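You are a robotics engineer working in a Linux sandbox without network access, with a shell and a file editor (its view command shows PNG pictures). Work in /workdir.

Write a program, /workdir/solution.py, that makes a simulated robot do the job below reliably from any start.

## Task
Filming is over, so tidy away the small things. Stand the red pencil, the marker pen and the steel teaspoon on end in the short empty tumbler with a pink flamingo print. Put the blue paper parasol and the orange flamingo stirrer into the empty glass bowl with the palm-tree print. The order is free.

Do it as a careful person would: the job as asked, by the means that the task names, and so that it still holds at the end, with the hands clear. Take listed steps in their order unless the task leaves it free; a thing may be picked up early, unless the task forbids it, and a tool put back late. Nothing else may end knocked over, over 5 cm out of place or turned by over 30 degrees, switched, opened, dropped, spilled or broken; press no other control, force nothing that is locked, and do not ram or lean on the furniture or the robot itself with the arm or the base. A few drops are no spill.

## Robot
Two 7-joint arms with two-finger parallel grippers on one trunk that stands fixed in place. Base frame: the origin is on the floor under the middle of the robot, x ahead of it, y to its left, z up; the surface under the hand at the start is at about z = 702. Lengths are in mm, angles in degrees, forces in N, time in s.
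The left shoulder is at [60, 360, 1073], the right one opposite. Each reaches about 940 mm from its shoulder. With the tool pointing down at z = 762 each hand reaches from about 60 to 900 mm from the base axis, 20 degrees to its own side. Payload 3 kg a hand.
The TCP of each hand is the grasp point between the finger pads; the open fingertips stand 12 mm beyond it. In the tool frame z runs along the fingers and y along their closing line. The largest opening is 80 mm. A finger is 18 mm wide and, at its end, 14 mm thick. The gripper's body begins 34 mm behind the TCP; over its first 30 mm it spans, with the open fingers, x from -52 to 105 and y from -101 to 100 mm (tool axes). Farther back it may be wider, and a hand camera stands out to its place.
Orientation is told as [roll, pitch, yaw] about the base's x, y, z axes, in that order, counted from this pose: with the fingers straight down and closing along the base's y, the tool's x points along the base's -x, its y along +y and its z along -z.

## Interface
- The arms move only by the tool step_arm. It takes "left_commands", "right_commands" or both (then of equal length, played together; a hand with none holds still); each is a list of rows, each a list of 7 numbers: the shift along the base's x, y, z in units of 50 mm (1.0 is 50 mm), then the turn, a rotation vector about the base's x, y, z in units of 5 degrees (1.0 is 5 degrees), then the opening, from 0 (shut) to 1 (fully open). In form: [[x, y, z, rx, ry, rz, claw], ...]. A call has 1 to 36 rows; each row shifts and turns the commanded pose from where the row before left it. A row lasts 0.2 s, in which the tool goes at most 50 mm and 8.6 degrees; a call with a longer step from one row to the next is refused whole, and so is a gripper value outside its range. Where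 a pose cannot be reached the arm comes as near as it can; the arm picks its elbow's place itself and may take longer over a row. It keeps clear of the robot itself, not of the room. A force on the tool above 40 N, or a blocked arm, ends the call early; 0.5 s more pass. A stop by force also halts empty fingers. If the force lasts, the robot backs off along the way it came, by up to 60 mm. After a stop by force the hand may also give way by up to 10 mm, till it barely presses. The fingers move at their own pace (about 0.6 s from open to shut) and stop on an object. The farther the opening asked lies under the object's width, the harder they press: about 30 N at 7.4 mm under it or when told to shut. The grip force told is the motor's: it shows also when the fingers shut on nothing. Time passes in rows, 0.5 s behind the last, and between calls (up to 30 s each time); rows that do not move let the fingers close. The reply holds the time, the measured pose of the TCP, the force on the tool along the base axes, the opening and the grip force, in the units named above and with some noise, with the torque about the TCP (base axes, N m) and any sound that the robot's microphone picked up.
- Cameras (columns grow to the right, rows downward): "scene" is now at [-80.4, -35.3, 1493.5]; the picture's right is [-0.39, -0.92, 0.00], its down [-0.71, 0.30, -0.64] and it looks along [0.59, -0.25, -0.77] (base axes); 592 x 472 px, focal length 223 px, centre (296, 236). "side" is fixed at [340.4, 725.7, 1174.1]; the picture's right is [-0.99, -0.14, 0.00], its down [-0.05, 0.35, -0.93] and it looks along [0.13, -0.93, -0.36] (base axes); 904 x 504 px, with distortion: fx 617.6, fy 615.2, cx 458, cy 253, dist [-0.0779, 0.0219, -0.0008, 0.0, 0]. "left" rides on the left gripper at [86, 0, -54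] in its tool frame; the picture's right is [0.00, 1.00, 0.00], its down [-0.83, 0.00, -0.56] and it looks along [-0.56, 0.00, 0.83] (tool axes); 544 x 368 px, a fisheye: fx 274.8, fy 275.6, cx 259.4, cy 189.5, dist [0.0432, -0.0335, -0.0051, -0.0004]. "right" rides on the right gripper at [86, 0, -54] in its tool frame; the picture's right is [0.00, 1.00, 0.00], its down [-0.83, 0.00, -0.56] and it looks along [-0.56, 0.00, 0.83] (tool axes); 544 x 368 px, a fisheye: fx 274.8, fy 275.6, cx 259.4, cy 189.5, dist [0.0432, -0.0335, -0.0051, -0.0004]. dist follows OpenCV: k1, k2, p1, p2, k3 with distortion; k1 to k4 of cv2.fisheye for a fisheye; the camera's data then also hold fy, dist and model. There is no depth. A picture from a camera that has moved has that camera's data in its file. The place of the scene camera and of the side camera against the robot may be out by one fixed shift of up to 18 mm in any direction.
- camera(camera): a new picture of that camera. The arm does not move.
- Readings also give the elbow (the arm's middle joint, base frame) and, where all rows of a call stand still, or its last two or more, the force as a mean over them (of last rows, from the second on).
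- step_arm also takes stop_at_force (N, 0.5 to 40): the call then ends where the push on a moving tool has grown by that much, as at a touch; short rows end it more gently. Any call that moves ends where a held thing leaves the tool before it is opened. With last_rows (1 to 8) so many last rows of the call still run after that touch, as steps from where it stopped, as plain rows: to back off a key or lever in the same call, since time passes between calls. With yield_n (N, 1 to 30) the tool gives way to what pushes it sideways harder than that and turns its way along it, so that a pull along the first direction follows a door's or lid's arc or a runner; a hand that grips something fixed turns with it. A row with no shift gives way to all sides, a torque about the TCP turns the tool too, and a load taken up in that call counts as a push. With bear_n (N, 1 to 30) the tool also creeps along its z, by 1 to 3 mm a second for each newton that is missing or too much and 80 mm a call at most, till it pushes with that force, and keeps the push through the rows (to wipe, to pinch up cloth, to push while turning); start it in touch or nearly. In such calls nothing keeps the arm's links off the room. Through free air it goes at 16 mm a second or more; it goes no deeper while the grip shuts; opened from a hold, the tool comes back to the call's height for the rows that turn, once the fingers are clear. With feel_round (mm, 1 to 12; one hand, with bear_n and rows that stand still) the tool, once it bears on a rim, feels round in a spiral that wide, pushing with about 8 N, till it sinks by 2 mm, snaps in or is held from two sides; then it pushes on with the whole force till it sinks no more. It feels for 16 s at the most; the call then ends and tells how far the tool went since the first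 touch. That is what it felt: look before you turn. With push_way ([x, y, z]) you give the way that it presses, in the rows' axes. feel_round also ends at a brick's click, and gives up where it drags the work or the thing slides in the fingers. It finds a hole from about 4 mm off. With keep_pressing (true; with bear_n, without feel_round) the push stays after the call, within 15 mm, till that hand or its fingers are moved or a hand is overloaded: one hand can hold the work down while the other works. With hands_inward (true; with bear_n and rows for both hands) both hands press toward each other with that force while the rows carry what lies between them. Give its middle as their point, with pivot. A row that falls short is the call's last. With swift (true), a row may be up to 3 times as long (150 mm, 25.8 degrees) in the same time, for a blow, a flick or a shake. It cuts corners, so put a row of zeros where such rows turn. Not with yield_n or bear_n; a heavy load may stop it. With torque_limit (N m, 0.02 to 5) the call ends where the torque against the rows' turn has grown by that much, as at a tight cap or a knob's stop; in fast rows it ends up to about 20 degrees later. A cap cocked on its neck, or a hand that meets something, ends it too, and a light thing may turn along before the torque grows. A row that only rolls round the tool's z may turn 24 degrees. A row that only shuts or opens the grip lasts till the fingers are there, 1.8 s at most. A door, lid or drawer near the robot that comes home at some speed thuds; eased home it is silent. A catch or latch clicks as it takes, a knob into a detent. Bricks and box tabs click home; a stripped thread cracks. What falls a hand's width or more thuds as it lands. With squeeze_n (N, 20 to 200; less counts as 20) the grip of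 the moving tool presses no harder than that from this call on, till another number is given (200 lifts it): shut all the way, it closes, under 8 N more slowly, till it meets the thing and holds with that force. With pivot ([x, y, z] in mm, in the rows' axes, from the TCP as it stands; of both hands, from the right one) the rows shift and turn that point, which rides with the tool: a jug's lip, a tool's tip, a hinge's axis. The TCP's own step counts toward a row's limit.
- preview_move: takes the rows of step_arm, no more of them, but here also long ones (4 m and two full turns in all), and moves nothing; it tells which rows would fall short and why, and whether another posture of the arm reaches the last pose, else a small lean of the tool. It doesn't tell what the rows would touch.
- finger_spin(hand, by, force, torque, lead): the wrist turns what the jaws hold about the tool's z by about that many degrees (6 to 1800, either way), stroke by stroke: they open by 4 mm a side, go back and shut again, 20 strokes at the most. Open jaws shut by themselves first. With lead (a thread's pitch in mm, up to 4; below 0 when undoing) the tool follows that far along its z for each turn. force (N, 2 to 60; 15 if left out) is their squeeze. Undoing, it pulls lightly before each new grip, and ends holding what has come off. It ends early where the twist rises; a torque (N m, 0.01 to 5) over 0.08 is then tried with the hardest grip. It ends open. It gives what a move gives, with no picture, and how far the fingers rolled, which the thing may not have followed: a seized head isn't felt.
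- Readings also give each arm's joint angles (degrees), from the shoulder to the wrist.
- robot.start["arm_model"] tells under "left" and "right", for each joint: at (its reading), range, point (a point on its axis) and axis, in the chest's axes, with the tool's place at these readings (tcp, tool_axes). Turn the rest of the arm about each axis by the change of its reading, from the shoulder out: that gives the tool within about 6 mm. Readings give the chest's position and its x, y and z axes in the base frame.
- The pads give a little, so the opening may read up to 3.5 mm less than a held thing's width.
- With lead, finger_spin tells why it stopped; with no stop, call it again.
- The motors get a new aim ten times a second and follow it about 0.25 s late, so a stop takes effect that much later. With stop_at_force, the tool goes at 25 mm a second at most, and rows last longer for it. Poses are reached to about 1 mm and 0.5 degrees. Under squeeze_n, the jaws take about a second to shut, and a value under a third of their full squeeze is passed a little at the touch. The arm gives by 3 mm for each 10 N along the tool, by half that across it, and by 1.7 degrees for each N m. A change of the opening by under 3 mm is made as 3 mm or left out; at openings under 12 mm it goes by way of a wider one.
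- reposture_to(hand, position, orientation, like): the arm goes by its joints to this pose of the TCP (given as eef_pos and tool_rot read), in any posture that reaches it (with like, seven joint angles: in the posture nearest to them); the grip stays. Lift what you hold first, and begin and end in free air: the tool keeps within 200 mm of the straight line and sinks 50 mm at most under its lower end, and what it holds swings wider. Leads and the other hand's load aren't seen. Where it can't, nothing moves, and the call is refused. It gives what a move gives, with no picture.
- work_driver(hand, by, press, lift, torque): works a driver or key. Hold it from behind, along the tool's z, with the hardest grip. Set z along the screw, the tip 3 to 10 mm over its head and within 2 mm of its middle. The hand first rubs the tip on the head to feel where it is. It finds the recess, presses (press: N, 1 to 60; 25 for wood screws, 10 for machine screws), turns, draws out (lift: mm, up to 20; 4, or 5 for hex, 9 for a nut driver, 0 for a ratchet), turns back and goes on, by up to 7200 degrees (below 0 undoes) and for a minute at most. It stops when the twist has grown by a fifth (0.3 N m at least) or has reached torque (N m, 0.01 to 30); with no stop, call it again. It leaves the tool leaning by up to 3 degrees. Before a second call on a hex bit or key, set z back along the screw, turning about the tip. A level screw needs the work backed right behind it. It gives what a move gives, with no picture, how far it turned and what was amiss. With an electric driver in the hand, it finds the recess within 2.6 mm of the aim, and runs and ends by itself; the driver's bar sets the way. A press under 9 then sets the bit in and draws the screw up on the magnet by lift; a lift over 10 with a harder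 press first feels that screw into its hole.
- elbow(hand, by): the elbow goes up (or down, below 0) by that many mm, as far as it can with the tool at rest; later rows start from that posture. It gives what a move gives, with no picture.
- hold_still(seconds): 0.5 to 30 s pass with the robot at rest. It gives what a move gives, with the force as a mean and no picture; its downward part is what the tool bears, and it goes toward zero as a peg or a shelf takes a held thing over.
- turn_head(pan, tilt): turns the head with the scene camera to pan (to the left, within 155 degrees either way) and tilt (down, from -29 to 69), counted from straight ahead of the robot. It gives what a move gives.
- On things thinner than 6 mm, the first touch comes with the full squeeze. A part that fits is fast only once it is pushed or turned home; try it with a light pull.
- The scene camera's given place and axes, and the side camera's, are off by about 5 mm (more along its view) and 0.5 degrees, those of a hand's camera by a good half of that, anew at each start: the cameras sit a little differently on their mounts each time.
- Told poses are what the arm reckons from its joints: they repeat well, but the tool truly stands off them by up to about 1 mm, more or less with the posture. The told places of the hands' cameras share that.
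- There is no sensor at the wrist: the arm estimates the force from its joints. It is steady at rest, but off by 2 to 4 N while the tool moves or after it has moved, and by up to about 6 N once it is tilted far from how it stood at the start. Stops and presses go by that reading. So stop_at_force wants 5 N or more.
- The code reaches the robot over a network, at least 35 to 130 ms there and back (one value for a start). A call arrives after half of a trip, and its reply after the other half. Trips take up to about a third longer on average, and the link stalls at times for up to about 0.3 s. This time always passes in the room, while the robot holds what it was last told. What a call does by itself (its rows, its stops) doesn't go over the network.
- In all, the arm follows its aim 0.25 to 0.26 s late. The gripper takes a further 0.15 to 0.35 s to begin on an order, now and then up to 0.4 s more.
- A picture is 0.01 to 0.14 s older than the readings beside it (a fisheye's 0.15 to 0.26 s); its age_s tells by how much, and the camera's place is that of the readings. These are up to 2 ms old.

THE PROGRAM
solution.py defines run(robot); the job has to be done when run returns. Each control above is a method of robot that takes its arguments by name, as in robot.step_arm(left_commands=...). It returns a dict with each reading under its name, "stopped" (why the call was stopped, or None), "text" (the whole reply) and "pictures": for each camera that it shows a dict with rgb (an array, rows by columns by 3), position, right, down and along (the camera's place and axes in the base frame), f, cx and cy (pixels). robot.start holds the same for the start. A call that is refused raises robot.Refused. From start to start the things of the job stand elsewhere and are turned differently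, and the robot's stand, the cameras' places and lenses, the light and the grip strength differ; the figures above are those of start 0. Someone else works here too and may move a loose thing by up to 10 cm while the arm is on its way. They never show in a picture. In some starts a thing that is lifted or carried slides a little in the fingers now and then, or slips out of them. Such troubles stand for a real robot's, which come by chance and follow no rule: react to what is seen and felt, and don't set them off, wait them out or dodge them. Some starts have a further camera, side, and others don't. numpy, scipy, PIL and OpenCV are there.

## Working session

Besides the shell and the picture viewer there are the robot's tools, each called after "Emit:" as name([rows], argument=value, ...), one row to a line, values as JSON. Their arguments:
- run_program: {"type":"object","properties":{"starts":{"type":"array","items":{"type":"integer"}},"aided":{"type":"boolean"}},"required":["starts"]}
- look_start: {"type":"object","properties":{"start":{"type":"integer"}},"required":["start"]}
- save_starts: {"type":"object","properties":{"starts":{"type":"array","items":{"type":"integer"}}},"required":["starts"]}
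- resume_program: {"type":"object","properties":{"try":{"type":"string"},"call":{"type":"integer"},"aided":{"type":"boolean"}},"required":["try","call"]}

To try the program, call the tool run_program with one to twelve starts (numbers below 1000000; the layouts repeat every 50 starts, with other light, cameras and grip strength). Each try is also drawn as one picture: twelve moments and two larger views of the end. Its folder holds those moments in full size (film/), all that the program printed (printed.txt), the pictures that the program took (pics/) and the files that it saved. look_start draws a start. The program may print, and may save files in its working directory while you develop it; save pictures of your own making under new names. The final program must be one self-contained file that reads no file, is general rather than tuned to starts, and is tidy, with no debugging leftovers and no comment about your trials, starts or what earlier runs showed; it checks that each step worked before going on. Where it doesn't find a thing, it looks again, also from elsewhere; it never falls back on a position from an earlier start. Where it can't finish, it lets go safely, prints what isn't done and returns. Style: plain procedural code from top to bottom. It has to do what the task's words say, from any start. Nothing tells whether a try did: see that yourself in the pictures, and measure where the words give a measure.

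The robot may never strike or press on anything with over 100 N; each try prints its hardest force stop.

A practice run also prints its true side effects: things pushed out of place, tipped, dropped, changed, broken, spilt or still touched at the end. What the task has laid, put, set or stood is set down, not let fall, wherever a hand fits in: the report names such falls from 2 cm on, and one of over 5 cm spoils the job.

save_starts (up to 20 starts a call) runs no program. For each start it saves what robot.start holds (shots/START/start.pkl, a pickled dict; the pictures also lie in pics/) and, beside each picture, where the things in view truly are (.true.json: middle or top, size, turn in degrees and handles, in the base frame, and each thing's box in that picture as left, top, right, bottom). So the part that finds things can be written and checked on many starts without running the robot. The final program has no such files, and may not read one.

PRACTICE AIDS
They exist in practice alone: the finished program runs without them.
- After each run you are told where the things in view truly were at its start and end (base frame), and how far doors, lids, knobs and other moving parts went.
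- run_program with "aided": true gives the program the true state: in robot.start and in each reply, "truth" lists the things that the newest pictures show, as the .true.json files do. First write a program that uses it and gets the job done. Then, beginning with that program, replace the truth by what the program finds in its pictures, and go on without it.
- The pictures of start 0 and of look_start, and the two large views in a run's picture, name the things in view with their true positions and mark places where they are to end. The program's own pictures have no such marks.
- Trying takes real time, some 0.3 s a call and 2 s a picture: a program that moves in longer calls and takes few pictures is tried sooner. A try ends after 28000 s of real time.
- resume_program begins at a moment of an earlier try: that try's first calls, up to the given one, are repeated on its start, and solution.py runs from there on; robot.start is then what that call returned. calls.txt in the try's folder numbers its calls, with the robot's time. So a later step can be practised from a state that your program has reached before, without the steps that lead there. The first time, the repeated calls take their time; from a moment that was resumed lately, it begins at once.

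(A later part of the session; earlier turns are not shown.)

```bash
cd /workdir; cat src/30_see.py src/32_vessels.py
```

```text
# ---------------------------------------------------------------- finding things

def plan_grid(low, high, step, height):
    x, y = np.meshgrid(np.arange(low[0], high[0], step), np.arange(low[1], high[1], step), indexing='ij')
    return np.stack([x, y, np.full_like(x, height, float)], -1)


def nearness(view, points):
    """A view's say about these points: more from close by and from above."""
    away = view['position'] - points
    return np.clip(away[..., 2], 30, None) / (norm(away) + 50) ** 3


def best_views(views, points, count):
    """The views that show these points best."""
    points = np.reshape(points, (-1, 3))
    worth = [np.mean(nearness(view, points)) * np.mean(~np.isnan(sample(view, points, 'light'))) ** 3 for view in views]
    return [views[i] for i in np.argsort(worth)[::-1][:count] if worth[i] > 0] or views[:1]


def from_above(views, grid, colour):
    """A colour map of a level plane. What stands off the plane differs between the views and is voted down."""
    values = np.array([sample(view, grid, colour) for view in views])
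    weights = np.where(np.isnan(values), 0, [nearness(view, grid) for view in views])
    order = np.argsort(values, 0)
    total = np.cumsum(np.take_along_axis(weights, order, 0), 0)
    middle = np.take_along_axis(order, np.argmax(total >= total[-1] / 2, 0)[None], 0)
    return np.nan_to_num(np.take_along_axis(values, middle, 0)[0])


def probe_table(kind, where):
    """A thing's probes as columns. A tall glass hides all but the top; glare and raised steel show any colour."""
    probes = [probe for probe in THINGS[kind]['probes'] if where != 'glass' or probe[2] > 0.6 * LENGTH[kind]]
    numbers = np.array([probe[:5] for probe in probes], float)
    colours = np.array([probe[5] for probe in probes], 'U8')
    colours[(colours == 'steel') & (where != 'table') | (where == 'glare')] = 'odd'
    return numbers[:, :3], numbers[:, 3], numbers[:, 4] / numbers[:, 4].clip(0).sum(), colours


def likeness(kind, where, views, feet, axes, witnesses):
    """How well the thing shows at each of these poses, as the mean of the best witnesses: 1 is a perfect match."""
    spots, across, weights, colours = probe_table(kind, where)
    on_thing = feet[:, None] + spots @ axes.transpose(0, 2, 1)
    scores, values = np.zeros((len(views) + witnesses, len(feet))), np.zeros(on_thing.shape[:2])
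    for number, view in enumerate(views):
        points = on_thing + unit(np.cross(axes[:, :, 2], feet - view['position']))[:, None] * across[:, None]
        for colour in set(colours):
            values[:, colours == colour] = sample(view, points[:, colours == colour], colour)
        scores[number] = np.nan_to_num(values) @ weights / np.maximum(~np.isnan(values) @ weights.clip(0), 0.6)
    return np.sort(scores, 0)[-witnesses:].mean(0)


def fit_pose(kind, where, views, feet, axes, steps, witnesses, allowed=None):
    """Improves the best of the given poses by random steps that shrink; steps sizes their shifts and their turns."""
    random, pivot = np.random.default_rng(0), 0.84 * LENGTH[kind]
    for number in range(16):
        scores = np.concatenate([likeness(kind, where, views, feet[i:i + 2000], axes[i:i + 2000], witnesses)
                                 for i in range(0, len(feet), 2000)]) + (allowed(feet, axes) if allowed else 0)
        top = np.argsort(-scores)[:24 if number < 8 else 8]
        found = {'kind': kind, 'where': where, 'foot': feet[top[0]], 'axes': axes[top[0]], 'score': scores[top[0]]}
        parents = np.repeat(top, 360 // len(top))
        size = 0.85 ** number * random.random((len(parents), 1)) * (np.diff(parents, prepend=-1) == 0)[:, None]
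        shift, turn = size * np.array(steps)[:, None] * random.standard_normal((2, len(parents), 3))
        middles = feet[parents] + pivot * axes[parents, :, 2] + shift
        axes = rotation(turn) @ axes[parents]
        if kind in ('stirrer', 'teaspoon') and where != 'table':
            axes = axes @ rotation(size * [0, 0, 60] * random.standard_normal((len(parents), 1)))
        feet = middles - pivot * axes[:, :, 2]
    return found


def along(thing, z):
    return thing['foot'] + np.multiply.outer(z, thing['axes'][:, 2])


def lower_end(kind, feet, axes):
    """For rows of poses, the thing's lower end and the way up along it."""
    upturned = axes[:, 2, 2:] < 0
    return feet + upturned * LENGTH[kind] * axes[:, :, 2], np.where(upturned, -1, 1) * axes[:, :, 2]


def find_lying(kind, views, table, low, high, rims):
    """Searches for a thing that lies flat with its middle in this stretch of the table."""
    spots, across, weights, colours = probe_table(kind, 'table')
    height, half = table + LYING_HEIGHT[kind], LENGTH[kind] / 2
    grid, reach = plan_grid(low - half, high + half, 2., height), int(half / 2) + 12
    maps = {colour: from_above(views, grid, colour) for colour in set(colours)}
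    free = np.all((grid[..., :2] > low) & (grid[..., :2] < high), -1)
    for rim in rims:
        free &= norm(grid[..., :2] - rim[:2]) > 0.8 * rim[3]
    guesses = []
    for azimuth in range(0, 360, 3):
        axes = frame(direction(azimuth), direction(azimuth + 90))
        cells = np.rint(np.c_[spots[:, 0] + across, spots[:, 2] - half] @ axes[:2, ::2].T / 2).astype(int) + reach
        response = 0
        for colour, image in maps.items():
            kernel = np.zeros((2 * reach + 1,) * 2, np.float32)
            np.add.at(kernel, tuple(cells[colours == colour].T), weights[colours == colour])
            response = response + cv2.filter2D(image, -1, kernel, borderType=cv2.BORDER_CONSTANT)
        response[~free] = -1
        guesses.append((response.max(), grid.reshape(-1, 3)[response.argmax()], axes))
    fits, tried = [], []
    for _, middle, axes in sorted(guesses, key=lambda guess: -guess[0]):
        if len(tried) < 5 and all(norm(middle - other) > 25 or axes[:, 2] @ way < 0 for other, way in tried):
            tried.append((middle, axes[:, 2]))
            ends = middle + np.outer([-half, 0, half], axes[:, 2])
            fits.append(fit_lying(kind, best_views(views, ends, 3), ends[0], axes, 2))
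    return max(fits, key=lambda fit: fit['score'])


def fit_lying(kind, views, foot, axes, witnesses):
    """Fits a lying thing near a pose, whichever side is up."""
    return fit_pose(kind, 'table', views, np.array([foot, foot]), np.array([axes, axes * [-1, -1, 1]]),
                    [(4, 4, 0), (0, 0, 4)], witnesses)


def find_leaning(kind, where, views, table, rim):
    """Searches a vessel for a thing that stands in it."""
    random, count, floor, thickness = np.random.default_rng(0), 8000, table + FLOOR, 9 if kind == 'marker' else 3

    def scatter(radius, z):
        return [*rim[:2], z] + direction(random.uniform(0, 360, count)) * radius * random.random((count, 1)) ** 0.2

    def allowed(feet, axes):
        ends, ways = lower_end(kind, feet, axes)
        at_rim = ends + ways * ((rim[2] - ends[:, 2]) / ways[:, 2].clip(0.05))[:, None]
        inside = rim[3] - thickness - norm(at_rim[:, :2] - rim[:2])
        astray = ((norm(ends[:, :2] - rim[:2]) - wall_radius(rim, table, ends[:, 2])).clip(0) + (-inside).clip(0)
                  + (floor - ends[:, 2]).clip(0) + (ends[:, 2] - floor - 0.3 * rim[3]).clip(0))
        unsupported = (inside - 8).clip(0, 15) + (25 - lean_of(ways)).clip(0) * (where != 'glass')
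        return -0.02 * astray - 0.01 * unsupported * (kind != 'marker')

    feet = scatter(wall_radius(rim, table, floor + 3) - thickness, floor + thickness)
    axes = frame(scatter(rim[3] - thickness - 2, rim[2]) - feet, random.standard_normal((count, 3)))
    if kind in EITHER_END:
        feet[::2], axes[::2] = feet[::2] + LENGTH[kind] * axes[::2, :, 2], axes[::2] * [-1, 1, -1]
    views = best_views(views, rim[:3], 4)
    return fit_pose(kind, where, views, feet, axes, [(5, 5, 5), (6, 6, 6)], min(3, len(views)), allowed)


def find_parasol(views, table, low, high):
    """Searches the space over a stretch of the table for the blue canopy."""
    guesses = []
    for height in np.arange(table + 20, table + 220, 10):
        grid = plan_grid(low, high, 6., height)
        blue = np.array([sample(view, grid, 'blue') for view in views])
        votes = ndimage.uniform_filter(np.nansum(blue, 0) / np.maximum((~np.isnan(blue)).sum(0), 2), 7)
        guesses.append((votes.max(), grid.reshape(-1, 3)[votes.argmax()]))
    middle, random = max(guesses, key=lambda guess: guess[0])[1], np.random.default_rng(0)
    axes = frame(direction(random.uniform(0, 360, 1500), random.uniform(0, 85, 1500)), UP + 0.1)
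    feet = middle + random.normal(0, 7, (1500, 3)) - 86 * axes[:, :, 2]
    views = best_views(views, middle, 5)
    return fit_pose('parasol', 'table', views, feet, axes, [(4, 4, 4), (8, 8, 8)], min(4, len(views)))
# ---------------------------------------------------------------- finding glass vessels
# A vessel is told by its rim, as x, y, z and radius.

def rim_lines(views, grid):
    """Thin lines in a level plane, as complex numbers: their size is the strength, their angle twice the normal's."""
    total, count = 0, 0
    for view in views:
        light = sample(view, grid, 'light')
        xx, yy, xy = (cv2.Sobel(light, -1, dx, dy, ksize=3) for dx, dy in ((0, 2), (2, 0), (1, 1)))
        line = (xx - yy + 2j * xy) * np.sign(xx + yy)
        total, count = total + np.nan_to_num(line / (np.abs(line) + 0.6)), count + ~np.isnan(light)
    return (total / np.maximum(count, min(3, len(views)))).astype(np.complex64)


def find_rims(views, low, high, heights, radii):
    """Level circles with their middles in this stretch of the table, as (score, rim), the best first."""
    margin = int(max(radii) / 2) + 3
    grid = plan_grid(np.subtract(low[:2], 2 * margin), np.add(high[:2], 2 * margin), 2., 0)
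    size = [fft.next_fast_len(n) for n in grid.shape[:2]]
    offset = np.add.outer(np.fft.fftfreq(size[0], 0.5 / size[0]), 1j * np.fft.fftfreq(size[1], 0.5 / size[1]))
    masks = [ramp(np.abs(np.abs(offset) - radius), 2, 0) for radius in radii]
    rings = [fft.fft2((mask * np.exp(-2j * np.angle(offset)) / mask.sum()).astype(np.complex64)) for mask in masks]
    inner = np.s_[margin:grid.shape[0] - margin, margin:grid.shape[1] - margin]
    best = np.zeros(grid[inner].shape[:2])
    circles = np.zeros(best.shape + (2,))
    for height in heights:
        lines = fft.fft2(rim_lines(views, grid + height * UP), size)
        for radius, ring in zip(radii, rings):
            votes = fft.ifft2(lines * ring).real[inner]
            circles[votes > best] = height, radius
            best = np.maximum(best, votes)
    rims = []
    for i, j in sorted(np.argwhere(best == ndimage.maximum_filter(best, 21)), key=lambda cell: -best[tuple(cell)]):
        patch = np.s_[max(i - 1, 0):i + 2, max(j - 1, 0):j + 2]
        weight = (best[patch] - 0.6 * best[i, j]).clip(1e-6)[..., None]
        rim = np.r_[(grid[inner][patch][..., :2] * weight).sum((0, 1)) / weight.sum(), circles[i, j]]
        if best[i, j] > 0.1 and not any(overlap(rim, other) for _, other in rims):
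            rims.append((float(best[i, j]), rim))
    return rims


def overlap(rim, other):
    return norm(rim[:2] - other[:2]) < rim[3] + other[3] - 12


def wall_radius(rim, table, z):
    """A vessel's radius at a height: glasses have nearly upright walls, bowls have round ones."""
    share = ramp(z, table, rim[2])
    if rim[3] < 55:
        return rim[3] * (0.92 + 0.08 * share)
    return rim[3] * np.interp(share, [0, 0.12, 0.25, 0.4, 0.6, 1], [0.47, 0.6, 0.71, 0.8, 0.885, 1])


def round_points(rim, radii, heights):
    ring = direction(np.arange(0, 360, 4.))
    return np.array([[*rim[:2], z] + radius * ring for radius, z in zip(radii, heights)])


def mean_seen(views, points, colour):
    return float(np.nan_to_num(np.nanmean([sample(view, points, colour) for view in views])))


def print_and_filling(views, rim, table, colour):
    """How much of a vessel's wall bears a print of this colour, and how much of its floor is covered."""
    views, heights = best_views(views, rim[:3], 4), np.linspace(table + 15, rim[2] - 8, 12)
    wall = round_points(rim, wall_radius(rim, table, heights), heights)
    floor = round_points(rim, rim[3] * np.array([0.15, 0.3, 0.45]), [table + 25] * 3)
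    return mean_seen(views, wall, colour), mean_seen(views, floor, 'grey')


def find_leaves(views, table, rims):
    """Foliage as balls, at the places above the table that are green from every side."""
    spots = []
    for height in np.arange(table + 60, table + 260, 20):
        grid = plan_grid(*TABLE_SEARCH, 10., height)
        green = np.array([sample(view, grid, 'green') for view in views])
        spots.append(grid[((green > 0.5).sum(0) >= 2) & ((green < 0.5).sum(0) == 0)])
    spots = np.concatenate(spots)
    for rim in rims:
        spots = spots[norm(spots[:, :2] - rim[:2]) > rim[3] + 25]
    cells, counts = np.unique(np.rint(spots / 40), axis=0, return_counts=True)
    return np.c_[40 * cells, np.full(len(cells), 28.)][counts >= 2]
```

```bash
cd /workdir; cat src/40_arms.py src/50_plan.py
```

```text
# ---------------------------------------------------------------- the arms' reach and room

def arm_model(start, hand):
    model = start['arm_model'][hand]
    axes, origin = np.array(start['chest axes']).T, np.array(start['chest position'])
    return {'at': np.array(model['at']), 'range': np.array(model['range']),
            'point': np.array(model['point']) @ axes.T + origin, 'axis': unit(model['axis']) @ axes.T,
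            'tcp': axes @ model['tcp'] + origin, 'tool': axes @ np.array(model['tool_axes']).T}


def forward(arm, q):
    """For rows of joint angles: the tool's place and axes, and each joint's place and axis."""
    turn, shift = np.tile(np.eye(3), (len(q), 1, 1)), np.zeros((len(q), 3))
    points, axes = [], []
    for j in range(7):
        points.append(turn @ arm['point'][j] + shift)
        axes.append(turn @ arm['axis'][j])
        turn = turn @ rotation(np.outer(q[:, j] - arm['at'][j], arm['axis'][j]))
        shift = points[-1] - turn @ arm['point'][j]
    return turn @ arm['tcp'] + shift, turn @ arm['tool'], np.stack(points, 1), np.stack(axes, 1)


def inverse(arm, p, R, seed=None):
    """Joint angles for rows of tool poses, and how awkward each is: infinitely, if it is out of reach."""
    low, high = arm['range'][:, 0] + 5, arm['range'][:, 1] - 5
    low[3] = 30
    if seed is None:
        q = np.tile([0., 40, 0, 95, 0, 45, 0], (len(p), 1))
        q[:, 0] = azimuth_of(p - arm['point'][0]) * np.sign(arm['axis'][0, 2])
        _, R1, _, axes = forward(arm, q)
        twist = R1.transpose(0, 2, 1) @ R
        roll = np.degrees(np.arctan2(twist[:, 1, 0] - twist[:, 0, 1], twist[:, 0, 0] + twist[:, 1, 1]))
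        q[:, 6] = roll * dot(axes[:, 6], R1[:, :, 2])
        low[6], high[6] = -720, 720
    else:
        q = np.array(np.broadcast_to(seed, (len(p), 7)))
    for step in range(40):
        if step == 18 and seed is None:
            middle = arm['range'][6].mean()
            q[:, 6] = (q[:, 6] - middle + 180) % 360 + middle - 180
            low[6], high[6] = arm['range'][6] + [5, -5]
        p1, R1, points, axes = forward(arm, q)
        miss = np.hstack([p - p1, 200 * np.radians(rotation_vector(R @ R1.transpose(0, 2, 1)))])
        ease = np.where((q <= low) | (q >= high), 0.3, 1) * [1, 1, 0.5, 1, 1, 1, 1]
        J = np.concatenate([np.cross(axes, p1[:, None] - points), 200 * axes], 2) * ease[..., None]
        change = np.degrees(J @ np.linalg.solve(J.transpose(0, 2, 1) @ J + 60 * np.eye(6), miss[..., None]))[..., 0] * ease
        q = np.clip(q + change / np.maximum(1, np.abs(change).max(1, keepdims=True) / 15), low, high)
    awkward = (1.5 * np.exp(-np.minimum(q - low, high - q) / 10).sum(1) + (q[:, 2] / 50) ** 2 + (q[:, 4] / 110) ** 4)
    return q, np.where(norm(miss) < 1, awkward, np.inf)


def hand_balls(gap):
    """The hand as balls (x, y, z, radius) in the tool's axes; the fingers' balls come first."""
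    finger = [(0, 7, 3, 10), (0, 11, -12, 12), (0, 16, -26, 13)] + [(x, y, 9.5, 3) for x in (-7, 7) for y in (2, 12)]
    return np.array([(x, side * (gap / 2 + y), z, radius) for side in (-1, 1) for x, y, z, radius in finger]
                    + [(x, y, -46, 13) for x in (-10, 10) for y in range(-88, 89, 16)]
                    + [(0, y, -76, 32) for y in range(-69, 70, 23)]
                    + [(-36, 0, -56, 20), (-36, 0, -72, 20), (86, 0, -61, 24), (60, 0, -82, 18), (40, 0, -92, 16),
                       (0, 0, -130, 55), (0, 0, -170, 50), (0, 0, -207, 50)]
                    + [(*(60 * direction(a)[:2]), -128, 25) for a in range(0, 360, 45)], float)


def thing_balls(kind):
    shape = np.array(THINGS[kind]['shape'], float)
    z = np.linspace(shape[0, 0], shape[-1, 0], int(LENGTH[kind] / 6))
    balls = [(0, 0, height, np.interp(height, *shape.T)) for height in z]
    if kind == 'parasol':
        balls += [(*(r * direction(a)[:2]), 93 - r / 3, 4) for r in (10, 20, 30) for a in range(0, 360, 450 // r)]
    return np.array(balls)


def placed(balls, p, R):
    """Balls given in the axes R at p, in the base frame; p and R may be rows."""
    centres = np.asarray(p)[..., None, :] + balls[:, :3] @ np.swapaxes(R, -1, -2)
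    return np.concatenate([centres, np.broadcast_to(balls[:, 3:], centres.shape[:-1] + (1,))], -1)


def link_balls(arm, q):
    """The forearm and the wrist as balls."""
    points = forward(arm, q)[2]
    centres = [points[:, 3] + share * (points[:, 4] - points[:, 3]) for share in np.linspace(0, 1, 7)] + [points[:, 6]]
    return np.concatenate([np.stack(centres, 1), np.full((len(q), len(centres), 1), 65.)], -1)


def gaps_to(balls, others):
    distance, nearest = cKDTree(others[:, :3]).query(balls[..., :3], distance_upper_bound=220)
    return np.minimum(distance - np.append(others[:, 3], 0)[nearest], 150) - balls[..., 3]


def room(job, balls, without=None, on_table=0):
    """For each row of balls, its least gap to anything known; the first on_table balls may touch the table."""
    x, y, z, radius = np.moveaxis(balls, -1, 0)
    gaps = z - job['table'] - radius
    gaps[..., :on_table] = 100
    for beside, top in ((x - PLATFORM[0], PLATFORM[1]), (y - UNSURVEYED[0], job['table'] + UNSURVEYED[1])):
        gaps = np.minimum(gaps, np.hypot(beside.clip(0), (z - top).clip(0)) - radius)
    for name, rim in job['rims'].items():
        beside = norm(balls[..., :2] - rim[:2]) - wall_radius(rim, job['table'], z)
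        beside = np.abs(beside + 1.5) - 1.5 if name in OPEN_VESSELS else beside
        gaps = np.minimum(gaps, np.hypot(beside.clip(0), (z - rim[2]).clip(0)) - radius)
    others = [placed(thing_balls(kind), thing['foot'], thing['axes'])
              for kind, thing in job['things'].items() if kind != without]
    for group in others + [job['leaves']]:
        if len(group):
            gaps = np.minimum(gaps, gaps_to(balls, group))
    return gaps.min(-1)


def tightness(gap, least=2., scale=9.):
    """A cost that grows as a gap shrinks, and is infinite under the least gap."""
    return np.where(gap < least, np.inf, 4 * np.exp(-(gap - least).clip(0) / scale))
# ---------------------------------------------------------------- planning a grip and a place

def pick_rows(table, rows):
    return {name: column[rows] for name, column in table.items()}


def add_reach(job, hand, poses, count):
    """Keeps the cheapest poses that the arm reaches, also at their offsets, with the awkwardness in their cost."""
    arm = job['arms'][hand]
    wrists = poses['p'] - 207 * poses['R'][:, :, 2]
    poses = pick_rows(poses, np.isfinite(poses['cost']) & (norm(wrists - arm['point'][1]) < 800))
    poses = pick_rows(poses, np.argsort(poses['cost'])[:count])
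    if len(poses['cost']):
        poses['q'], awkward = inverse(arm, poses['p'], poses['R'])
        poses['cost'] = poses['cost'] + awkward + tightness(room(job, link_balls(arm, poses['q'])), 5, 15)
        poses = pick_rows(poses, np.isfinite(poses['cost']))
    for name in ('before', 'after'):
        if name in poses and len(poses['cost']):
            poses['cost'] = poses['cost'] + 0.3 * inverse(arm, poses['p'] + poses[name], poses['R'], poses['q'])[1]
    order = np.argsort(poses['cost'])
    return pick_rows(poses, order[np.isfinite(poses['cost'][order])])


def fingertip_drop(R, gap):
    """How far the lowest corner of the fingers hangs under the TCP."""
    return -12 * R[..., 2, 2] + 9 * np.abs(R[..., 2, 0]) + (gap / 2 + 12) * np.abs(R[..., 2, 1])


def grip_axes(axis, side, tilt, flip):
    """Fingers that close across an axis, come from that side and tilt toward the foot; flip -1 turns the camera away."""
    cos, sin = np.cos(np.radians(tilt))[:, None], np.sin(np.radians(tilt))[:, None]
    return frame(-side * cos - axis * sin, flip[:, None] * (side * sin - axis * cos))


def grips(job, thing):
    """The ways to take hold of a thing that have room for the hand, as columns."""
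    kind, axis, lying = thing['kind'], thing['axes'][:, 2], thing['where'] == 'table'
    spot, tilt, flip, roll, skew = combinations(
        range(len(GRIPS[kind])), (-45, -35, -25, -12, 0, 12, 25, 35, 45, 60, 75, 82, 90), (1, -1),
        range(-20, 21, 10) if lying else range(-180, 180, 10), (0, -20, 20, -40, 40, -55, 55) if lying else (0,))
    z, width, height, cost = np.array(GRIPS[kind], float)[spot.astype(int)].T[[0, 1, 2, 3 if lying else 4]]
    knob = z > LENGTH[kind]
    side = rotation(np.outer(roll, axis)) @ unit(UP - axis * axis[2] + [1e-3, 0, 0])
    straight = grip_axes(axis, side, tilt, flip)
    R, askew = rotation(side * skew[:, None]) @ straight, np.radians(np.abs(skew))
    gap = np.where(knob, 16, (width + 20 + 18 * np.sin(askew)) / np.cos(askew)).round()
    middle = along(thing, z) + lying * height[:, None] * UP
    p = middle - np.where(knob, 0, 2)[:, None] * R[:, :, 2]
    raised = (job['table'] + fingertip_drop(R, gap) - p[:, 2]).clip(0) / (-R[:, 2, 2]).clip(0.2)
    bite = middle[:, 2] - job['table'] - (gap + width + 24) / 2 * np.abs(R[:, 2, 1])
    cost = (cost + np.where(knob, ((90 - tilt) / 14) ** 2, (tilt / np.where(raised > 5, 38, 55)) ** 4)
            + (skew / 22) ** 2 + (R[:, 2, 1] / (0.2 if lying else 0.7)) ** 2)
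    if kind == 'stirrer' and not lying:
        cost = cost + (width > 10) * 4 * (1 - (R[:, :, 1] @ thing['axes'][:, 1]) ** 2) ** 2
    cost[(bite < 1.5) | (gap > 78) | (knob != (tilt > 65)) | (R[:, 2, 2] > -0.2)] = np.inf
    if thing['where'] in ('glass', 'tumbler'):
        end, way = lower_end(kind, thing['foot'][None], thing['axes'][None])
        lift = np.tile(way * (job['rims'][thing['where']][2] - end[0, 2] + 30), (len(p), 1))
    else:
        lift = 100 * unit(UP - 0.5 * R[:, :, 2])
    found = pick_rows({'p': p - raised[:, None] * R[:, :, 2], 'R': R, 'straight': straight, 'gap': gap, 'width': width,
                       'z': z, 'tilt': tilt, 'flip': flip, 'touch': raised > 0, 'before': -60 * R[:, :, 2],
                       'after': lift, 'cost': cost}, cost < 14)
    for gap in set(found['gap']):
        rows = pick_rows(found, found['gap'] == gap)
        gaps = [room(job, placed(hand_balls(gap * opening), rows['p'] + back * rows['before'], rows['R']), kind, FINGER_BALLS)
                for opening, back in ((1, 0.5), (1, 0), (0.6, 0), (0.2, 0))]
        found['cost'][found['gap'] == gap] += tightness(np.min(gaps, 0), np.where(lying | (rows['tilt'] > 65), 1.5, 5), 6)
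    return found


def hold_of(thing, p, R):
    """A thing's pose in the axes of a tool at p, R."""
    return {'kind': thing['kind'], 'foot': (thing['foot'] - p) @ R, 'axes': R.T @ thing['axes']}


def held_balls(hold):
    return placed(thing_balls(hold['kind']), hold['foot'], hold['axes'])


def stances(job, kind):
    """Good poses for a thing in its vessel: its lower end, the way up along it, and a cost."""
    rim, floor = job['rims'][GOAL[kind]], job['table'] + FLOOR
    leans, backs, sideways = {'parasol': ((25, 35, 45, 55), (30,), (0,)), 'stirrer': ((55,), (40,), (0, -18, 18))}.get(
        kind, ((4, 10, 16, 22), (-8, 0, 8, 15), (0, -12, 12)))
    azimuth, lean, back, aside = combinations(range(0, 360, 15), leans, backs, sideways)
    ends = [*rim[:2], floor + 1] - direction(azimuth) * back[:, None] + direction(azimuth + 90) * aside[:, None]
    ways = direction(azimuth, lean)
    balls = placed(thing_balls(kind), ends, frame(ways, direction(azimuth + 90)))
    alone = {**job, 'things': {}, 'leaves': []}
    wall = np.min([room(alone, balls[:, 2:] + [0, 0, rise, 0], on_table=99) for rise in (0, 30, 60)], 0)
    crowd = np.min([room({**job, 'rims': {}}, balls + [0, 0, rise, 0], kind, 99) for rise in (0, 20, 40)], 0)
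    cost = 0.5 * tightness(wall, 1, 4) + 0.6 * tightness(crowd, -12, 8)
    cost = cost + {'parasol': (55 - lean) / 10, 'stirrer': np.abs(aside) / 40}.get(kind, (22 - lean) / 60)
    best = np.arange(len(cost)).reshape(-1, len(backs) * len(sideways))
    best = best[np.arange(len(best)), cost[best].argmin(1)]
    best = best[np.isfinite(cost[best])]
    return ends[best], ways[best], cost[best]


def places_in_vessel(job, hand, hold, options):
    """Tool poses that put the held thing into its vessel, the best first."""
    kind, (ends, ways, cost) = hold['kind'], options
    end, way = hold['foot'], hold['axes'][:, 2]
    if kind in EITHER_END and -end @ way < LENGTH[kind] / 2:
        end, way = end + LENGTH[kind] * way, -way
    stance, roll, hang = combinations(range(len(ends)), range(0, 360, 20), (0, 11) if -end @ way < 110 else (0,))
    stance = stance.astype(int)
    R = rotation(ways[stance] * roll[:, None]) @ frame(ways, UP)[stance] @ frame(way, [1, 0, 0.3]).T
    rise = job['rims'][GOAL[kind]][2] + 40 - job['table']
    found = {'p': ends[stance] + np.outer(hang, UP) - R @ end, 'R': R, 'before': np.outer(rise - hang, UP),
             'after': -50 * R[:, :, 2], 'end': ends[stance],
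             'cost': cost[stance] + hang / 15 + (lean_of(-R[:, :, 2]) / 65) ** 4 + (R[:, 2, 1] / 0.5) ** 2}
    found = pick_rows(found, found['cost'] < 8)
    found['cost'] += tightness(room(job, placed(hand_balls(hold['gap']), found['p'], found['R']), kind), 3, 8)
    return add_reach(job, hand, found, 700)


def places_on_table(job, hand, hold):
    """Tool poses that lay the held thing on a free spot within easy reach of both arms, the best first."""
    kind = hold['kind']
    x, y, azimuth = combinations(np.arange(380, 701, 40), np.arange(-200, 201, 40), range(0, 360, 30))
    ways = direction(azimuth, 70 if kind == 'parasol' else 90)
    R = frame(ways, -UP) @ frame(hold['axes'][:, 2], [0.01, 0, 1]).T
    middles = np.c_[x, y, np.full_like(x, job['table'] + LYING_HEIGHT[kind])]
    p = middles - R @ along(hold, LENGTH[kind] / 2)
    p[:, 2] = np.maximum(p[:, 2], job['table'] + fingertip_drop(R, hold['gap']))
    cost = (tightness(room(job, placed(held_balls(hold), p, R), kind, 999), 15, 40) + 0.5 * ways[:, 0]
            + tightness(room(job, placed(hand_balls(40), p, R), kind, FINGER_BALLS), 5) + np.hypot(x - 520, y) / 200)
    cost[np.any((middles[:, :2] < job['corners'][0] + 90) | (middles[:, :2] > job['corners'][1] - 90), 1)] = np.inf
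    return add_reach(job, hand, {'p': p, 'R': R, 'before': np.tile(90 * UP, (len(p), 1)), 'after': -50 * R[:, :, 2],
                                 'cost': cost}, 400)


def plan_move(job, thing):
    """The best hand and grip to bring a thing to its vessel, or else to a handier spot on the table."""
    kind, plans = thing['kind'], []
    found, options = grips(job, thing), stances(job, kind)
    for hand in HANDS:
        reached, tried = add_reach(job, hand, found, 2500), set()
        for row in range(len(reached['cost'])):
            grip = {**pick_rows(reached, row), 'hand': hand}
            grip['hold'] = {**hold_of(thing, grip['p'], grip['straight']), 'gap': grip['width'] + 14}
            if row == 0:
                plans.append({**grip, 'goal': 'table', 'total': grip['cost'] + 7 + 4 * job['shifts'][kind]})
            family = grip['z'], grip['tilt'], grip['flip']
            hanging = max(grip['z'], LENGTH[kind] - grip['z']) if kind in EITHER_END else grip['z']
            if family in tried or hanging < 88 or len(tried) >= 12 or grip['cost'] > min(p['total'] for p in plans) - 1:
                continue
            tried.add(family)
            places = places_in_vessel(job, hand, grip['hold'], options)
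            if len(places['cost']):
                plans.append({**grip, 'goal': GOAL[kind], 'total': grip['cost'] + places['cost'][0]})
    return min(plans, key=lambda plan: plan['total'], default=None)


def rake_poses(job, rake, share):
    """The tool's poses at this share of a raking stroke, in which the fingers come upright by and by."""
    R = tool_pose(rake['azimuth'], rake['tilt'] * (1 - 0.7 * share), rake['spin'])
    p = rake['start'] + 90 * share * rake['way']
    p[..., 2] = job['table'] + fingertip_drop(R, 0) + 0.7
    return p, R


def plan_rake(job, thing):
    """A way to set shut fingers behind a lying thing that no grip reaches, and to sweep it toward a shoulder."""
    kind, axis, plans = thing['kind'], thing['axes'][:, 2], []
    z, veer, behind, turn, tilt, spin = combinations(np.linspace(5, LENGTH[kind] - 5, 14), range(-60, 61, 15), (6, 10, 16, 24),
                                                     range(-40, 41, 10), (0, 15, 25, 30, 35, 45), (0, 45, -45, 180))
    radius = np.interp(z, *np.array(THINGS[kind]['shape']).T)
    for hand in HANDS:
        outward = azimuth_of(along(thing, z) - job['arms'][hand]['point'][0])
        way = -direction(outward + veer)
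        rakes = {'start': along(thing, z) - way * behind[:, None], 'way': way, 'azimuth': outward + turn, 'tilt': tilt, 'spin': spin}
        rakes['p'], rakes['R'] = rake_poses(job, rakes, 0)
        clearance = behind * norm(np.cross(way, axis)) - radius - 14 * np.abs(direction(outward + turn) @ axis)
        rakes['cost'] = (tightness(clearance, -8, 5) + (veer / 50) ** 2 + 4 * (way @ axis) ** 2 + (spin % 180 > 0)
                         + 4 * np.abs(z / LENGTH[kind] - 0.5))
        rakes = add_reach(job, hand, {**rakes, 'before': np.tile(60 * UP, (len(z), 1))}, 20000)
        if len(rakes['cost']):
            gaps = [room(job, placed(hand_balls(0), *rake_poses(job, rakes, share)), kind, FINGER_BALLS)
                    for share in (0, 0.3, 0.6, 1)]
            swept = placed(thing_balls(kind), thing['foot'] + 60 * rakes['way'], thing['axes'])
            rakes['cost'] += tightness(np.min(gaps, 0), 3) + tightness(room(job, swept, kind, 999), -99, 90)
            plans.append({**pick_rows(rakes, rakes['cost'].argmin()), 'hand': hand, 'goal': 'nearer'})
    return min((plan for plan in plans if np.isfinite(plan['cost'])), key=lambda plan: plan['cost'], default=None)
```

```bash
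cd /workdir; cat src/60_move.py src/70_know.py
```

```text
# ---------------------------------------------------------------- moving and looking

def pose(job, hand):
    now = job['now']
    return (np.array(now[hand + '_eef_pos'], float),
            Rotation.from_euler('xyz', now[hand + '_tool_rot'], degrees=True).as_matrix() @ TOOL_DOWN)


def joints(job, hand):
    return np.array(job['now'][hand + '_joint angles'], float)


def other(hand):
    return HANDS[1 - HANDS.index(hand)]


def follow(job, hand, path, pace=30., rest=0, **options):
    """Goes through the poses at pace mm a row; tells whether the tool got to the last one."""
    (p0, R0), rows, claw = pose(job, hand), [], float(job['gap'][hand]) / 80
    for p, R in path:
        shift, turn = p - p0, rotation_vector(R @ R0.T)
        count = int(max(1, np.ceil(norm(shift) / pace), np.ceil(norm(turn) / min(8, pace / 3))))
        rows += [[*map(float, shift / count / 50), *map(float, turn / count / 5), claw]] * count
        p0, R0 = p, R
    rows += [[0] * 6 + [claw]] * rest
    for first in range(0, len(rows), 36):
        job['now'] = job['robot'].step_arm(**{hand + '_commands': rows[first:first + 36]}, **options)
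        if job['now']['stopped']:
            note(job, hand, 'STOP', job['now']['stopped'][:110], 'short', (p0 - pose(job, hand)[0]).round(1))
            return False
    p, R = pose(job, hand)
    if norm(p - p0) > 3 or norm(rotation_vector(R @ R0.T)) > 2: note(job, hand, 'OFF', (p - p0).round(1), norm(rotation_vector(R @ R0.T)).round(1), joints(job, hand))
    return norm(p - p0) < 3 and norm(rotation_vector(R @ R0.T)) < 2


def shift(job, hand, by, pace=20., **options):
    p, R = pose(job, hand)
    return follow(job, hand, [(p + by, R)], pace, **options)


def set_gap(job, hand, gap):
    """Moves the fingers, waits for them, and gives the opening that they reach."""
    job['gap'][hand] = gap
    follow(job, hand, [], rest=5)
    return job['now'][hand + '_finger_gap']


def release(job, hand, where):
    """Notes that the held thing has left the hand, and where it is to be looked for."""
    hold, (p, R) = job['hold'][hand], pose(job, hand)
    job['things'][hold['kind']] = {'kind': hold['kind'], 'where': where, 'foot': p + R @ hold['foot'],
                                   'axes': R @ hold['axes'], 'seen': False}
    job['hold'][hand] = None


def holding(job, hand):
    """Whether the fingers still stand on the thing that they took."""
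    hold, (p, R) = job['hold'][hand], pose(job, hand)
    if hold and job['now'][hand + '_finger_gap'] < 0.6:
        ends = p + along(hold, np.array([0, LENGTH[hold['kind']]])) @ R.T
        note(job, 'LOST', hold['kind'], p.round())
        release(job, hand, vessel_at(job, ends[ends[:, 2].argmin()]))
    return job['hold'][hand] is not None


def load_balls(job, hand):
    """The hand and what it holds."""
    hold = job['hold'][hand]
    return np.vstack([hand_balls(max(job['gap'][hand], 20))] + ([held_balls(hold)] if hold else []))


def arm_balls(job, hand, tool_balls):
    """An arm as it stands now, with these balls at its tool."""
    return np.vstack([placed(tool_balls, *pose(job, hand)), link_balls(job['arms'][hand], joints(job, hand)[None])[0]])


def arm_room(job, hand, p, R, q):
    """For rows of poses, the least gap from this arm to the things, and to the other arm less a margin."""
    second = arm_balls(job, other(hand), load_balls(job, other(hand)))
    if job['hold'][other(hand)]:
        second = np.vstack([second, second - [0, 0, 60, 0], second - [0, 0, 125, 0]])
    balls = np.concatenate([placed(load_balls(job, hand), p, R), link_balls(job['arms'][hand], q)], 1)
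    return np.minimum(room(job, balls), gaps_to(balls, second).min(-1) - 30)


def route(job, hand, p, R, q):
    """Poses that turn all joints evenly to q, raised in the middle as far as it takes; and how much room they lack."""
    arm, q0, (p0, R0), routes = job['arms'][hand], joints(job, hand), pose(job, hand), []
    share = np.linspace(0, 1, int(max(np.abs(q - q0).max() / 6, norm(p - p0) / 35)) + 4)
    angles = q0 + np.outer(share, q - q0)
    even, turns = forward(arm, angles)[:2]
    even += np.outer(1 - share, p0 - even[0]) + np.outer(share, p - even[-1])
    turns[0], turns[-1] = R0, R
    gaps = arm_room(job, hand, even, turns, angles)
    wanted = np.minimum(30, np.minimum(gaps[0] + 0.1 * norm(even - p0), gaps[-1] + 0.1 * norm(even - p)) - 3)
    for height, steep in ((0, 1), (40, 4), (80, 4), (130, 5), (190, 6), (100, 30), (200, 30)):
        path = even + np.outer(height * np.clip(steep * np.minimum(share, 1 - share), 0, 1), UP)
        reached, awkward = inverse(arm, path, turns, angles) if height else (angles, np.zeros(1))
        lack = (wanted - arm_room(job, hand, path, turns, reached)).max().clip(0) + 18 * np.isinf(awkward[1:-1]).any()
        routes.append((list(zip(path[1:], turns[1:])), lack))
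        if lack == 0:
            break
    return min(routes, key=lambda found: found[1])


def travel(job, hand, p, R, q):
    """Goes through free air to a pose, and tries again from where it is if it falls short; a slip ends it."""
    held = holding(job, hand)
    for _ in range(3):
        path, lack = route(job, hand, p, R, q)
        note(job, hand, 'route lacks', round(lack, 1)) if lack > 8 else None
        arrived = lack < 22 and follow(job, hand, path, 28 if held else 42, rest=2)
        if holding(job, hand) != held:
            return False
        if arrived:
            return True
        shift(job, hand, 40 * UP)
    return False


def go_to(job, hand, p, R):
    q, awkward = inverse(job['arms'][hand], np.array([p], float), R[None])
    return np.isfinite(awkward[0]) and travel(job, hand, np.array(p, float), R, q[0])


def park(job, hand):
    side = 1 if hand == 'left' else -1
    spot = np.array([380., 560 * side, job['table'] + 380])
    return norm(pose(job, hand)[0] - spot) < 10 or go_to(job, hand, spot, tool_pose(20 * side, 0))


def in_the_way(job, hand):
    """The other arm, as what a hand's camera can't see through."""
    return arm_balls(job, other(hand), hand_balls(job['now'][other(hand) + '_finger_gap']))


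def photograph(job, hand):
    fingers = placed(hand_balls(job['now'][hand + '_finger_gap'])[:FINGER_BALLS] + [0, 0, 0, 3], *pose(job, hand))
    picture = job['robot'].camera(camera=hand)['pictures'][hand]
    return blanked(make_view(picture, hand, job['mount'][hand]), np.vstack([fingers, in_the_way(job, hand)]))


def look_at(job, hand, points, unlike=(), facing=None):
    """A picture of a row of points: square to the row, from another side than the unlike views, and along facing."""
    azimuth, lean, distance, spin = combinations(range(0, 360, 20), (3, 20, 35, 50, 62), (230, 290, 380), range(0, 360, 60))
    target, back = points.mean(0), direction(azimuth, lean)
    eyes, R = target + back * distance[:, None], tool_pose(azimuth + 180, lean, spin) @ rotation([0, 15, 0])
    p = eyes - R @ CAMERA
    cost = (distance / 75 + (lean / 60) ** 2 + (lean_of(-R[:, :, 2]) / 60) ** 4 + (norm(p - pose(job, hand)[0]) / 500) ** 2
            + 3 * (back @ unit(points[-1] - points[0])) ** 4 + 8 * hidden(eyes, points, in_the_way(job, hand)).mean(1))
    for view in unlike:
        cost += 5 * ramp(back @ unit(view['position'] - target), 0.7, 0.95)
    if facing is not None:
        cost += 4 * ramp(np.abs(back @ facing), 0.7, 0.1)
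    cost[placed(hand_balls(job['gap'][hand]), p, R)[..., 2].min(1) < job['table'] + 130] = np.inf
    found = add_reach(job, hand, {'p': p, 'R': R, 'cost': cost}, 700)
    if len(found['cost']):
        found['cost'] += (np.abs(found['q'] - joints(job, hand)).max(1) / 120
                          + tightness(arm_room(job, hand, found['p'], found['R'], found['q']), 25, 15))
        for _ in range(8):
            best = pick_rows(found, found['cost'].argmin())
            if np.isfinite(best['cost']) and route(job, hand, best['p'], best['R'], best['q'])[1] < 5:
                note(job, 'look', hand, 'cost %.1f' % best['cost']) if best['cost'] > 11 else None
                travel(job, hand, best['p'], best['R'], best['q'])
                break
            found['cost'][np.abs(found['q'] - best['q']).max(1) < 35] += 20
    return photograph(job, hand)


def nearer_hand(point):
    return 'left' if point[1] > -60 else 'right'
# ---------------------------------------------------------------- keeping track of the things

def survey(job):
    """Pictures of the whole table from both hands."""
    views = []
    for hand in HANDS:
        park(job, other(hand))
        job['gap'][hand] = 80
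        for x, y, height, azimuth, tilt, spin in SURVEY[hand]:
            go_to(job, hand, [x, y, job['table'] + height], tool_pose(azimuth, tilt, spin))
            views.append(photograph(job, hand))
    return views


def map_vessels(job, views):
    """Finds all vessels and foliage, and among the vessels the two that the task names."""
    table = job['table']
    found = find_rims(views, *(TABLE_SEARCH + [[50, -40], [-20, -40]]), table + np.arange(66, 125, 4), np.arange(28, 120, 2.))
    rims = [rim for score, rim in found if score > 0.22]
    job['leaves'], job['rims'], job['things'] = find_leaves(views, table, rims), dict(enumerate(rims)), {}
    for name, (radius, height, colour) in VESSELS.items():
        fits = {}
        for key, rim in job['rims'].items():
            if abs(rim[3] - radius) < 6 and abs(rim[2] - table - height) < 10:
                printed, filled = print_and_filling(views, rim, table, colour)
                fits[key] = ramp(printed, 0.003, 0.012) - filled
        if fits and max(fits.values()) > 0.45:
            job['rims'][name] = np.r_[job['rims'].pop(max(fits, key=fits.get))[:2], table + height, radius]


def track_vessel(job, name, views):
    """Follows a vessel, and what is in it, to where the views show it; gives how far that is, or None if they don't."""
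    rim = job['rims'][name]
    found = find_rims(best_views(views, rim[:3], 4), rim[:2] - 125, rim[:2] + 125, [rim[2]], [0.988 * rim[3] - 0.5])
    found = [(score - norm(new[:2] - rim[:2]) / 2000, new) for score, new in found[:4]
             if not any(overlap(new, rest) for key, rest in job['rims'].items() if key != name)]
    score, new = max(found, key=lambda pair: pair[0], default=(0, rim))
    moved = np.r_[new[:2] - rim[:2], 0]
    note(job, 'track', name, round(score, 2), moved.round(1)[:2]) if score < 0.2 or norm(moved) > 5 else None
    if score < (0.14 if norm(moved) < 8 else 0.2):
        return None
    rim[:2] = new[:2]
    for thing in job['things'].values():
        if thing['where'] == name:
            thing['foot'] = thing['foot'] + moved
    return norm(moved)


def vessel_at(job, point):
    for name in OPEN_VESSELS:
        rim = job['rims'].get(name)
        if rim is not None and norm(point[:2] - rim[:2]) < rim[3] and point[2] < rim[2] + 10:
            return name
    return 'table'


def known_balls(job):
    """The things that have been seen and the tumbler's rim, all of which could be taken for steel."""
    balls = [placed(thing_balls(kind) + [0, 0, 0, 1], thing['foot'], thing['axes'])
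             for kind, thing in job['things'].items() if thing['seen']]
    if 'tumbler' in job['rims']:
        rim = job['rims']['tumbler']
        balls.append(np.c_[rim[:3] + (rim[3] - 1) * direction(np.arange(0, 360, 3)), np.full(120, 1.5)])
    return np.vstack(balls + [np.zeros((1, 4))])


def recognise(job, kind, views, low, high, expected, least):
    """Finds a thing in a stretch of the table, lying or in a vessel, and keeps its pose; None if it isn't seen."""
    table, low, high = job['table'], np.maximum(low, job['area'][0]), np.minimum(high, job['area'][1])
    job['things'].pop(kind, None)
    if np.any(high - low < 10):
        return None
    if kind == 'teaspoon':
        views = [blanked(view, known_balls(job)) for view in views]
    if kind == 'parasol':
        fits = [find_parasol(views, table, low, high)]
        expected = fits[0]['where'] = vessel_at(job, along(fits[0], 20))
    else:
        fits = [find_leaning(kind, name, views, table, rim) for name, rim in job['rims'].items()
                if (name == expected or name in VESSELS) and np.all((rim[:2] > low - 30) & (rim[:2] < high + 30))]
        if kind in GOAL:
            taken = list(job['rims'].values()) + job['ruled_out'][kind]
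            fits.append(find_lying(kind, views, table, low, high, taken))
    for fit in fits:
        fit.update(seen=True, merit=fit['score'] + 0.35 * (fit['where'] == expected != 'table' or kind == 'parasol'))
    best = max(fits, key=lambda fit: fit['merit'], default=None)
    note(job, 'rec', kind, *['%.3s %.2f' % (f['where'], f['score']) for f in fits], *([along(best, LENGTH[kind] / 2).round(), best['axes'][:, 2].round(2)] if best else []))
    if best and best['merit'] > least:
        job['things'][kind] = best
    return job['things'].get(kind)


def map_glass(job, views):
    """Finds the tall glass that the parasol stands in, and the straw that is to stay there."""
    spot = along(job['things']['parasol'], 40)
    rims = find_rims(best_views(views, spot, 5), spot - 45, spot + 45, spot[2] + np.arange(10, 65, 2), np.arange(26, 42, 2.))
    job['rims']['glass'] = rims[0][1] + [0, 0, 1, 1] if rims else np.r_[spot[:2], spot[2] + 40, 40]
    job['things']['parasol']['where'] = 'glass'
    note(job, 'glass', job['rims']['glass'].round(1))
    recognise(job, 'straw', views, spot[:2] - 40, spot[:2] + 40, 'glass', 0.9)


def take_stock(job, views):
    """Finds the vessels, and every thing whose place isn't known."""
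    if any(name not in job['rims'] or track_vessel(job, name, views) is None for name in VESSELS):
        map_vessels(job, views)
    for kind in sorted(GOAL, key=lambda kind: kind == 'teaspoon'):
        if kind not in job['things']:
            expected = GOAL[kind] if kind in job['put_in'] else 'glass' if kind == 'stirrer' else 'table'
            thing = recognise(job, kind, views, *job['area'], expected, 0.5 if expected == 'table' else 0.6)
            if kind == 'parasol' and thing and 'glass' not in job['rims'] and thing['foot'][2] > job['table'] + 30:
                map_glass(job, views)


def look_for(job, kind):
    """Takes a close look where a thing is thought to be, then farther round; gives the thing as it is seen, or None."""
    thing = job['things'][kind]
    where, spot = thing['where'], along(thing, LENGTH[kind] / 2)
    points = along(thing, LENGTH[kind] * np.linspace(0.7 if where == 'glass' else 0, 1, 5))
    if where == 'table' and not thing['seen']:
        points = np.array([[*spot[:2], job['table']]])
    hand, views, found = nearer_hand(spot), [], None
    park(job, other(hand))
    if where == 'table':
        del job['things'][kind]
    for count, reach in ((2 if where == 'table' else 3, 125), (4, 125), (6, 250)):
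        while len(views) < count:
            views.append(look_at(job, hand, points, views))
        for name in OPEN_VESSELS:
            if name == where or name in VESSELS and norm(job['rims'][name][:2] - spot[:2]) < 150:
                track_vessel(job, name, views)
        if found := recognise(job, kind, views, spot[:2] - reach, spot[:2] + reach, where, 0.64):
            break
    if not found and where == 'table' and thing['seen']:
        job['ruled_out'][kind].append(np.r_[spot, 50])
    if found and found['where'] != 'table':
        look_at_neighbours(job, found, views)
    return found


def look_at_neighbours(job, thing, views):
    """Updates the other things in a thing's vessel, which it may have nudged."""
    spot = job['rims'][thing['where']][:2]
    for kind in ('straw', 'parasol', 'marker', 'pencil'):
        known = job['things'].get(kind)
        if known and known is not thing and known['where'] == thing['where']:
            job['things'][kind] = recognise(job, kind, views, spot - 110, spot + 110, known['where'], 0.68) or known


def still_there(job, hand, thing):
    """Whether the hand's camera shows the thing in its known place; one that was seen there again is not doubted twice."""
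    kind, views, lying = thing['kind'], [photograph(job, hand)], thing['where'] == 'table'
    fits = [fit_pose(kind, where, views, thing['foot'][None], thing['axes'][None], [(1.5, 1.5, 0), (0, 0, 1)], 1)
            for where in (('table', 'glare') if lying else (thing['where'],))]
    best = max(fits, key=lambda fit: fit['score'])
    note(job, 'pregrip', round(best['score'], 2), (along(best, 70) - along(thing, 70)).round(1)) if best['score'] < 0.7 or norm(best['foot'] - thing['foot']) > 5 else None
    if best['score'] > (0.45 if lying else 0.3) and norm(best['foot'] - thing['foot']) < 9:
        return True
    middle = along(thing, LENGTH[kind] / 2)
    job['doubted'].append(middle)
    return np.sum(norm(np.array(job['doubted']) - middle) < 7) > 1


def check_hold(job, hand, from_aside, own):
    """Measures whether the thing has swung or slid in the fingers, and keeps its new pose if the views leave no doubt."""
    hold, (p, R) = job['hold'][hand], pose(job, hand)
    kind, way = hold['kind'], hold['axes'][:, 2]
    swing, slide, aside = combinations(np.arange(-45, 46, 1.5), range(-24, 25, 4), range(-6, 7, 3))
    turns = rotation(np.outer(swing, [0, 1, 0]))
    feet = hold['foot'] + np.outer(slide, way) + np.outer(aside, np.cross(way, [0, 1, 0]))
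    feet, axes = p + np.einsum('nij,nj->ni', turns, feet) @ R.T, R @ turns @ hold['axes']

    def strayed(feet, axes):
        off = (feet - p) @ R - hold['foot']
        return np.maximum(norm(off), norm(off + LENGTH[kind] * (axes[..., 2] @ R - way)))

    def between_pads(feet, axes):
        feet, ways = (feet - p) @ R, axes[..., 2] @ R
        off_pads = norm(np.cross(feet, ways) - np.cross(hold['foot'], way))
        slid = np.abs(dot(feet, ways) - hold['foot'] @ way)
        return -0.02 * (off_pads - 7).clip(0) - 0.02 * (slid - 25).clip(0) - 0.5 * np.abs(ways[:, 1])

    same, free = (fit_pose(kind, 'hand', [from_aside, from_aside, own], feet, axes, [(2, 2, 2)] * 2, 3, allowed)
                  for allowed in (lambda *poses: -0.1 * (strayed(*poses) - 7).clip(0), between_pads))
    note(job, 'hold', kind, '%.2f %.2f' % (same['score'], free['score']), 'by', strayed(free['foot'], free['axes']).round(), 'gap', job['now'][hand + '_finger_gap'])
    if free['score'] > max(0.48, same['score'] + 0.19):
        hold.update(hold_of(free, p, R))
```

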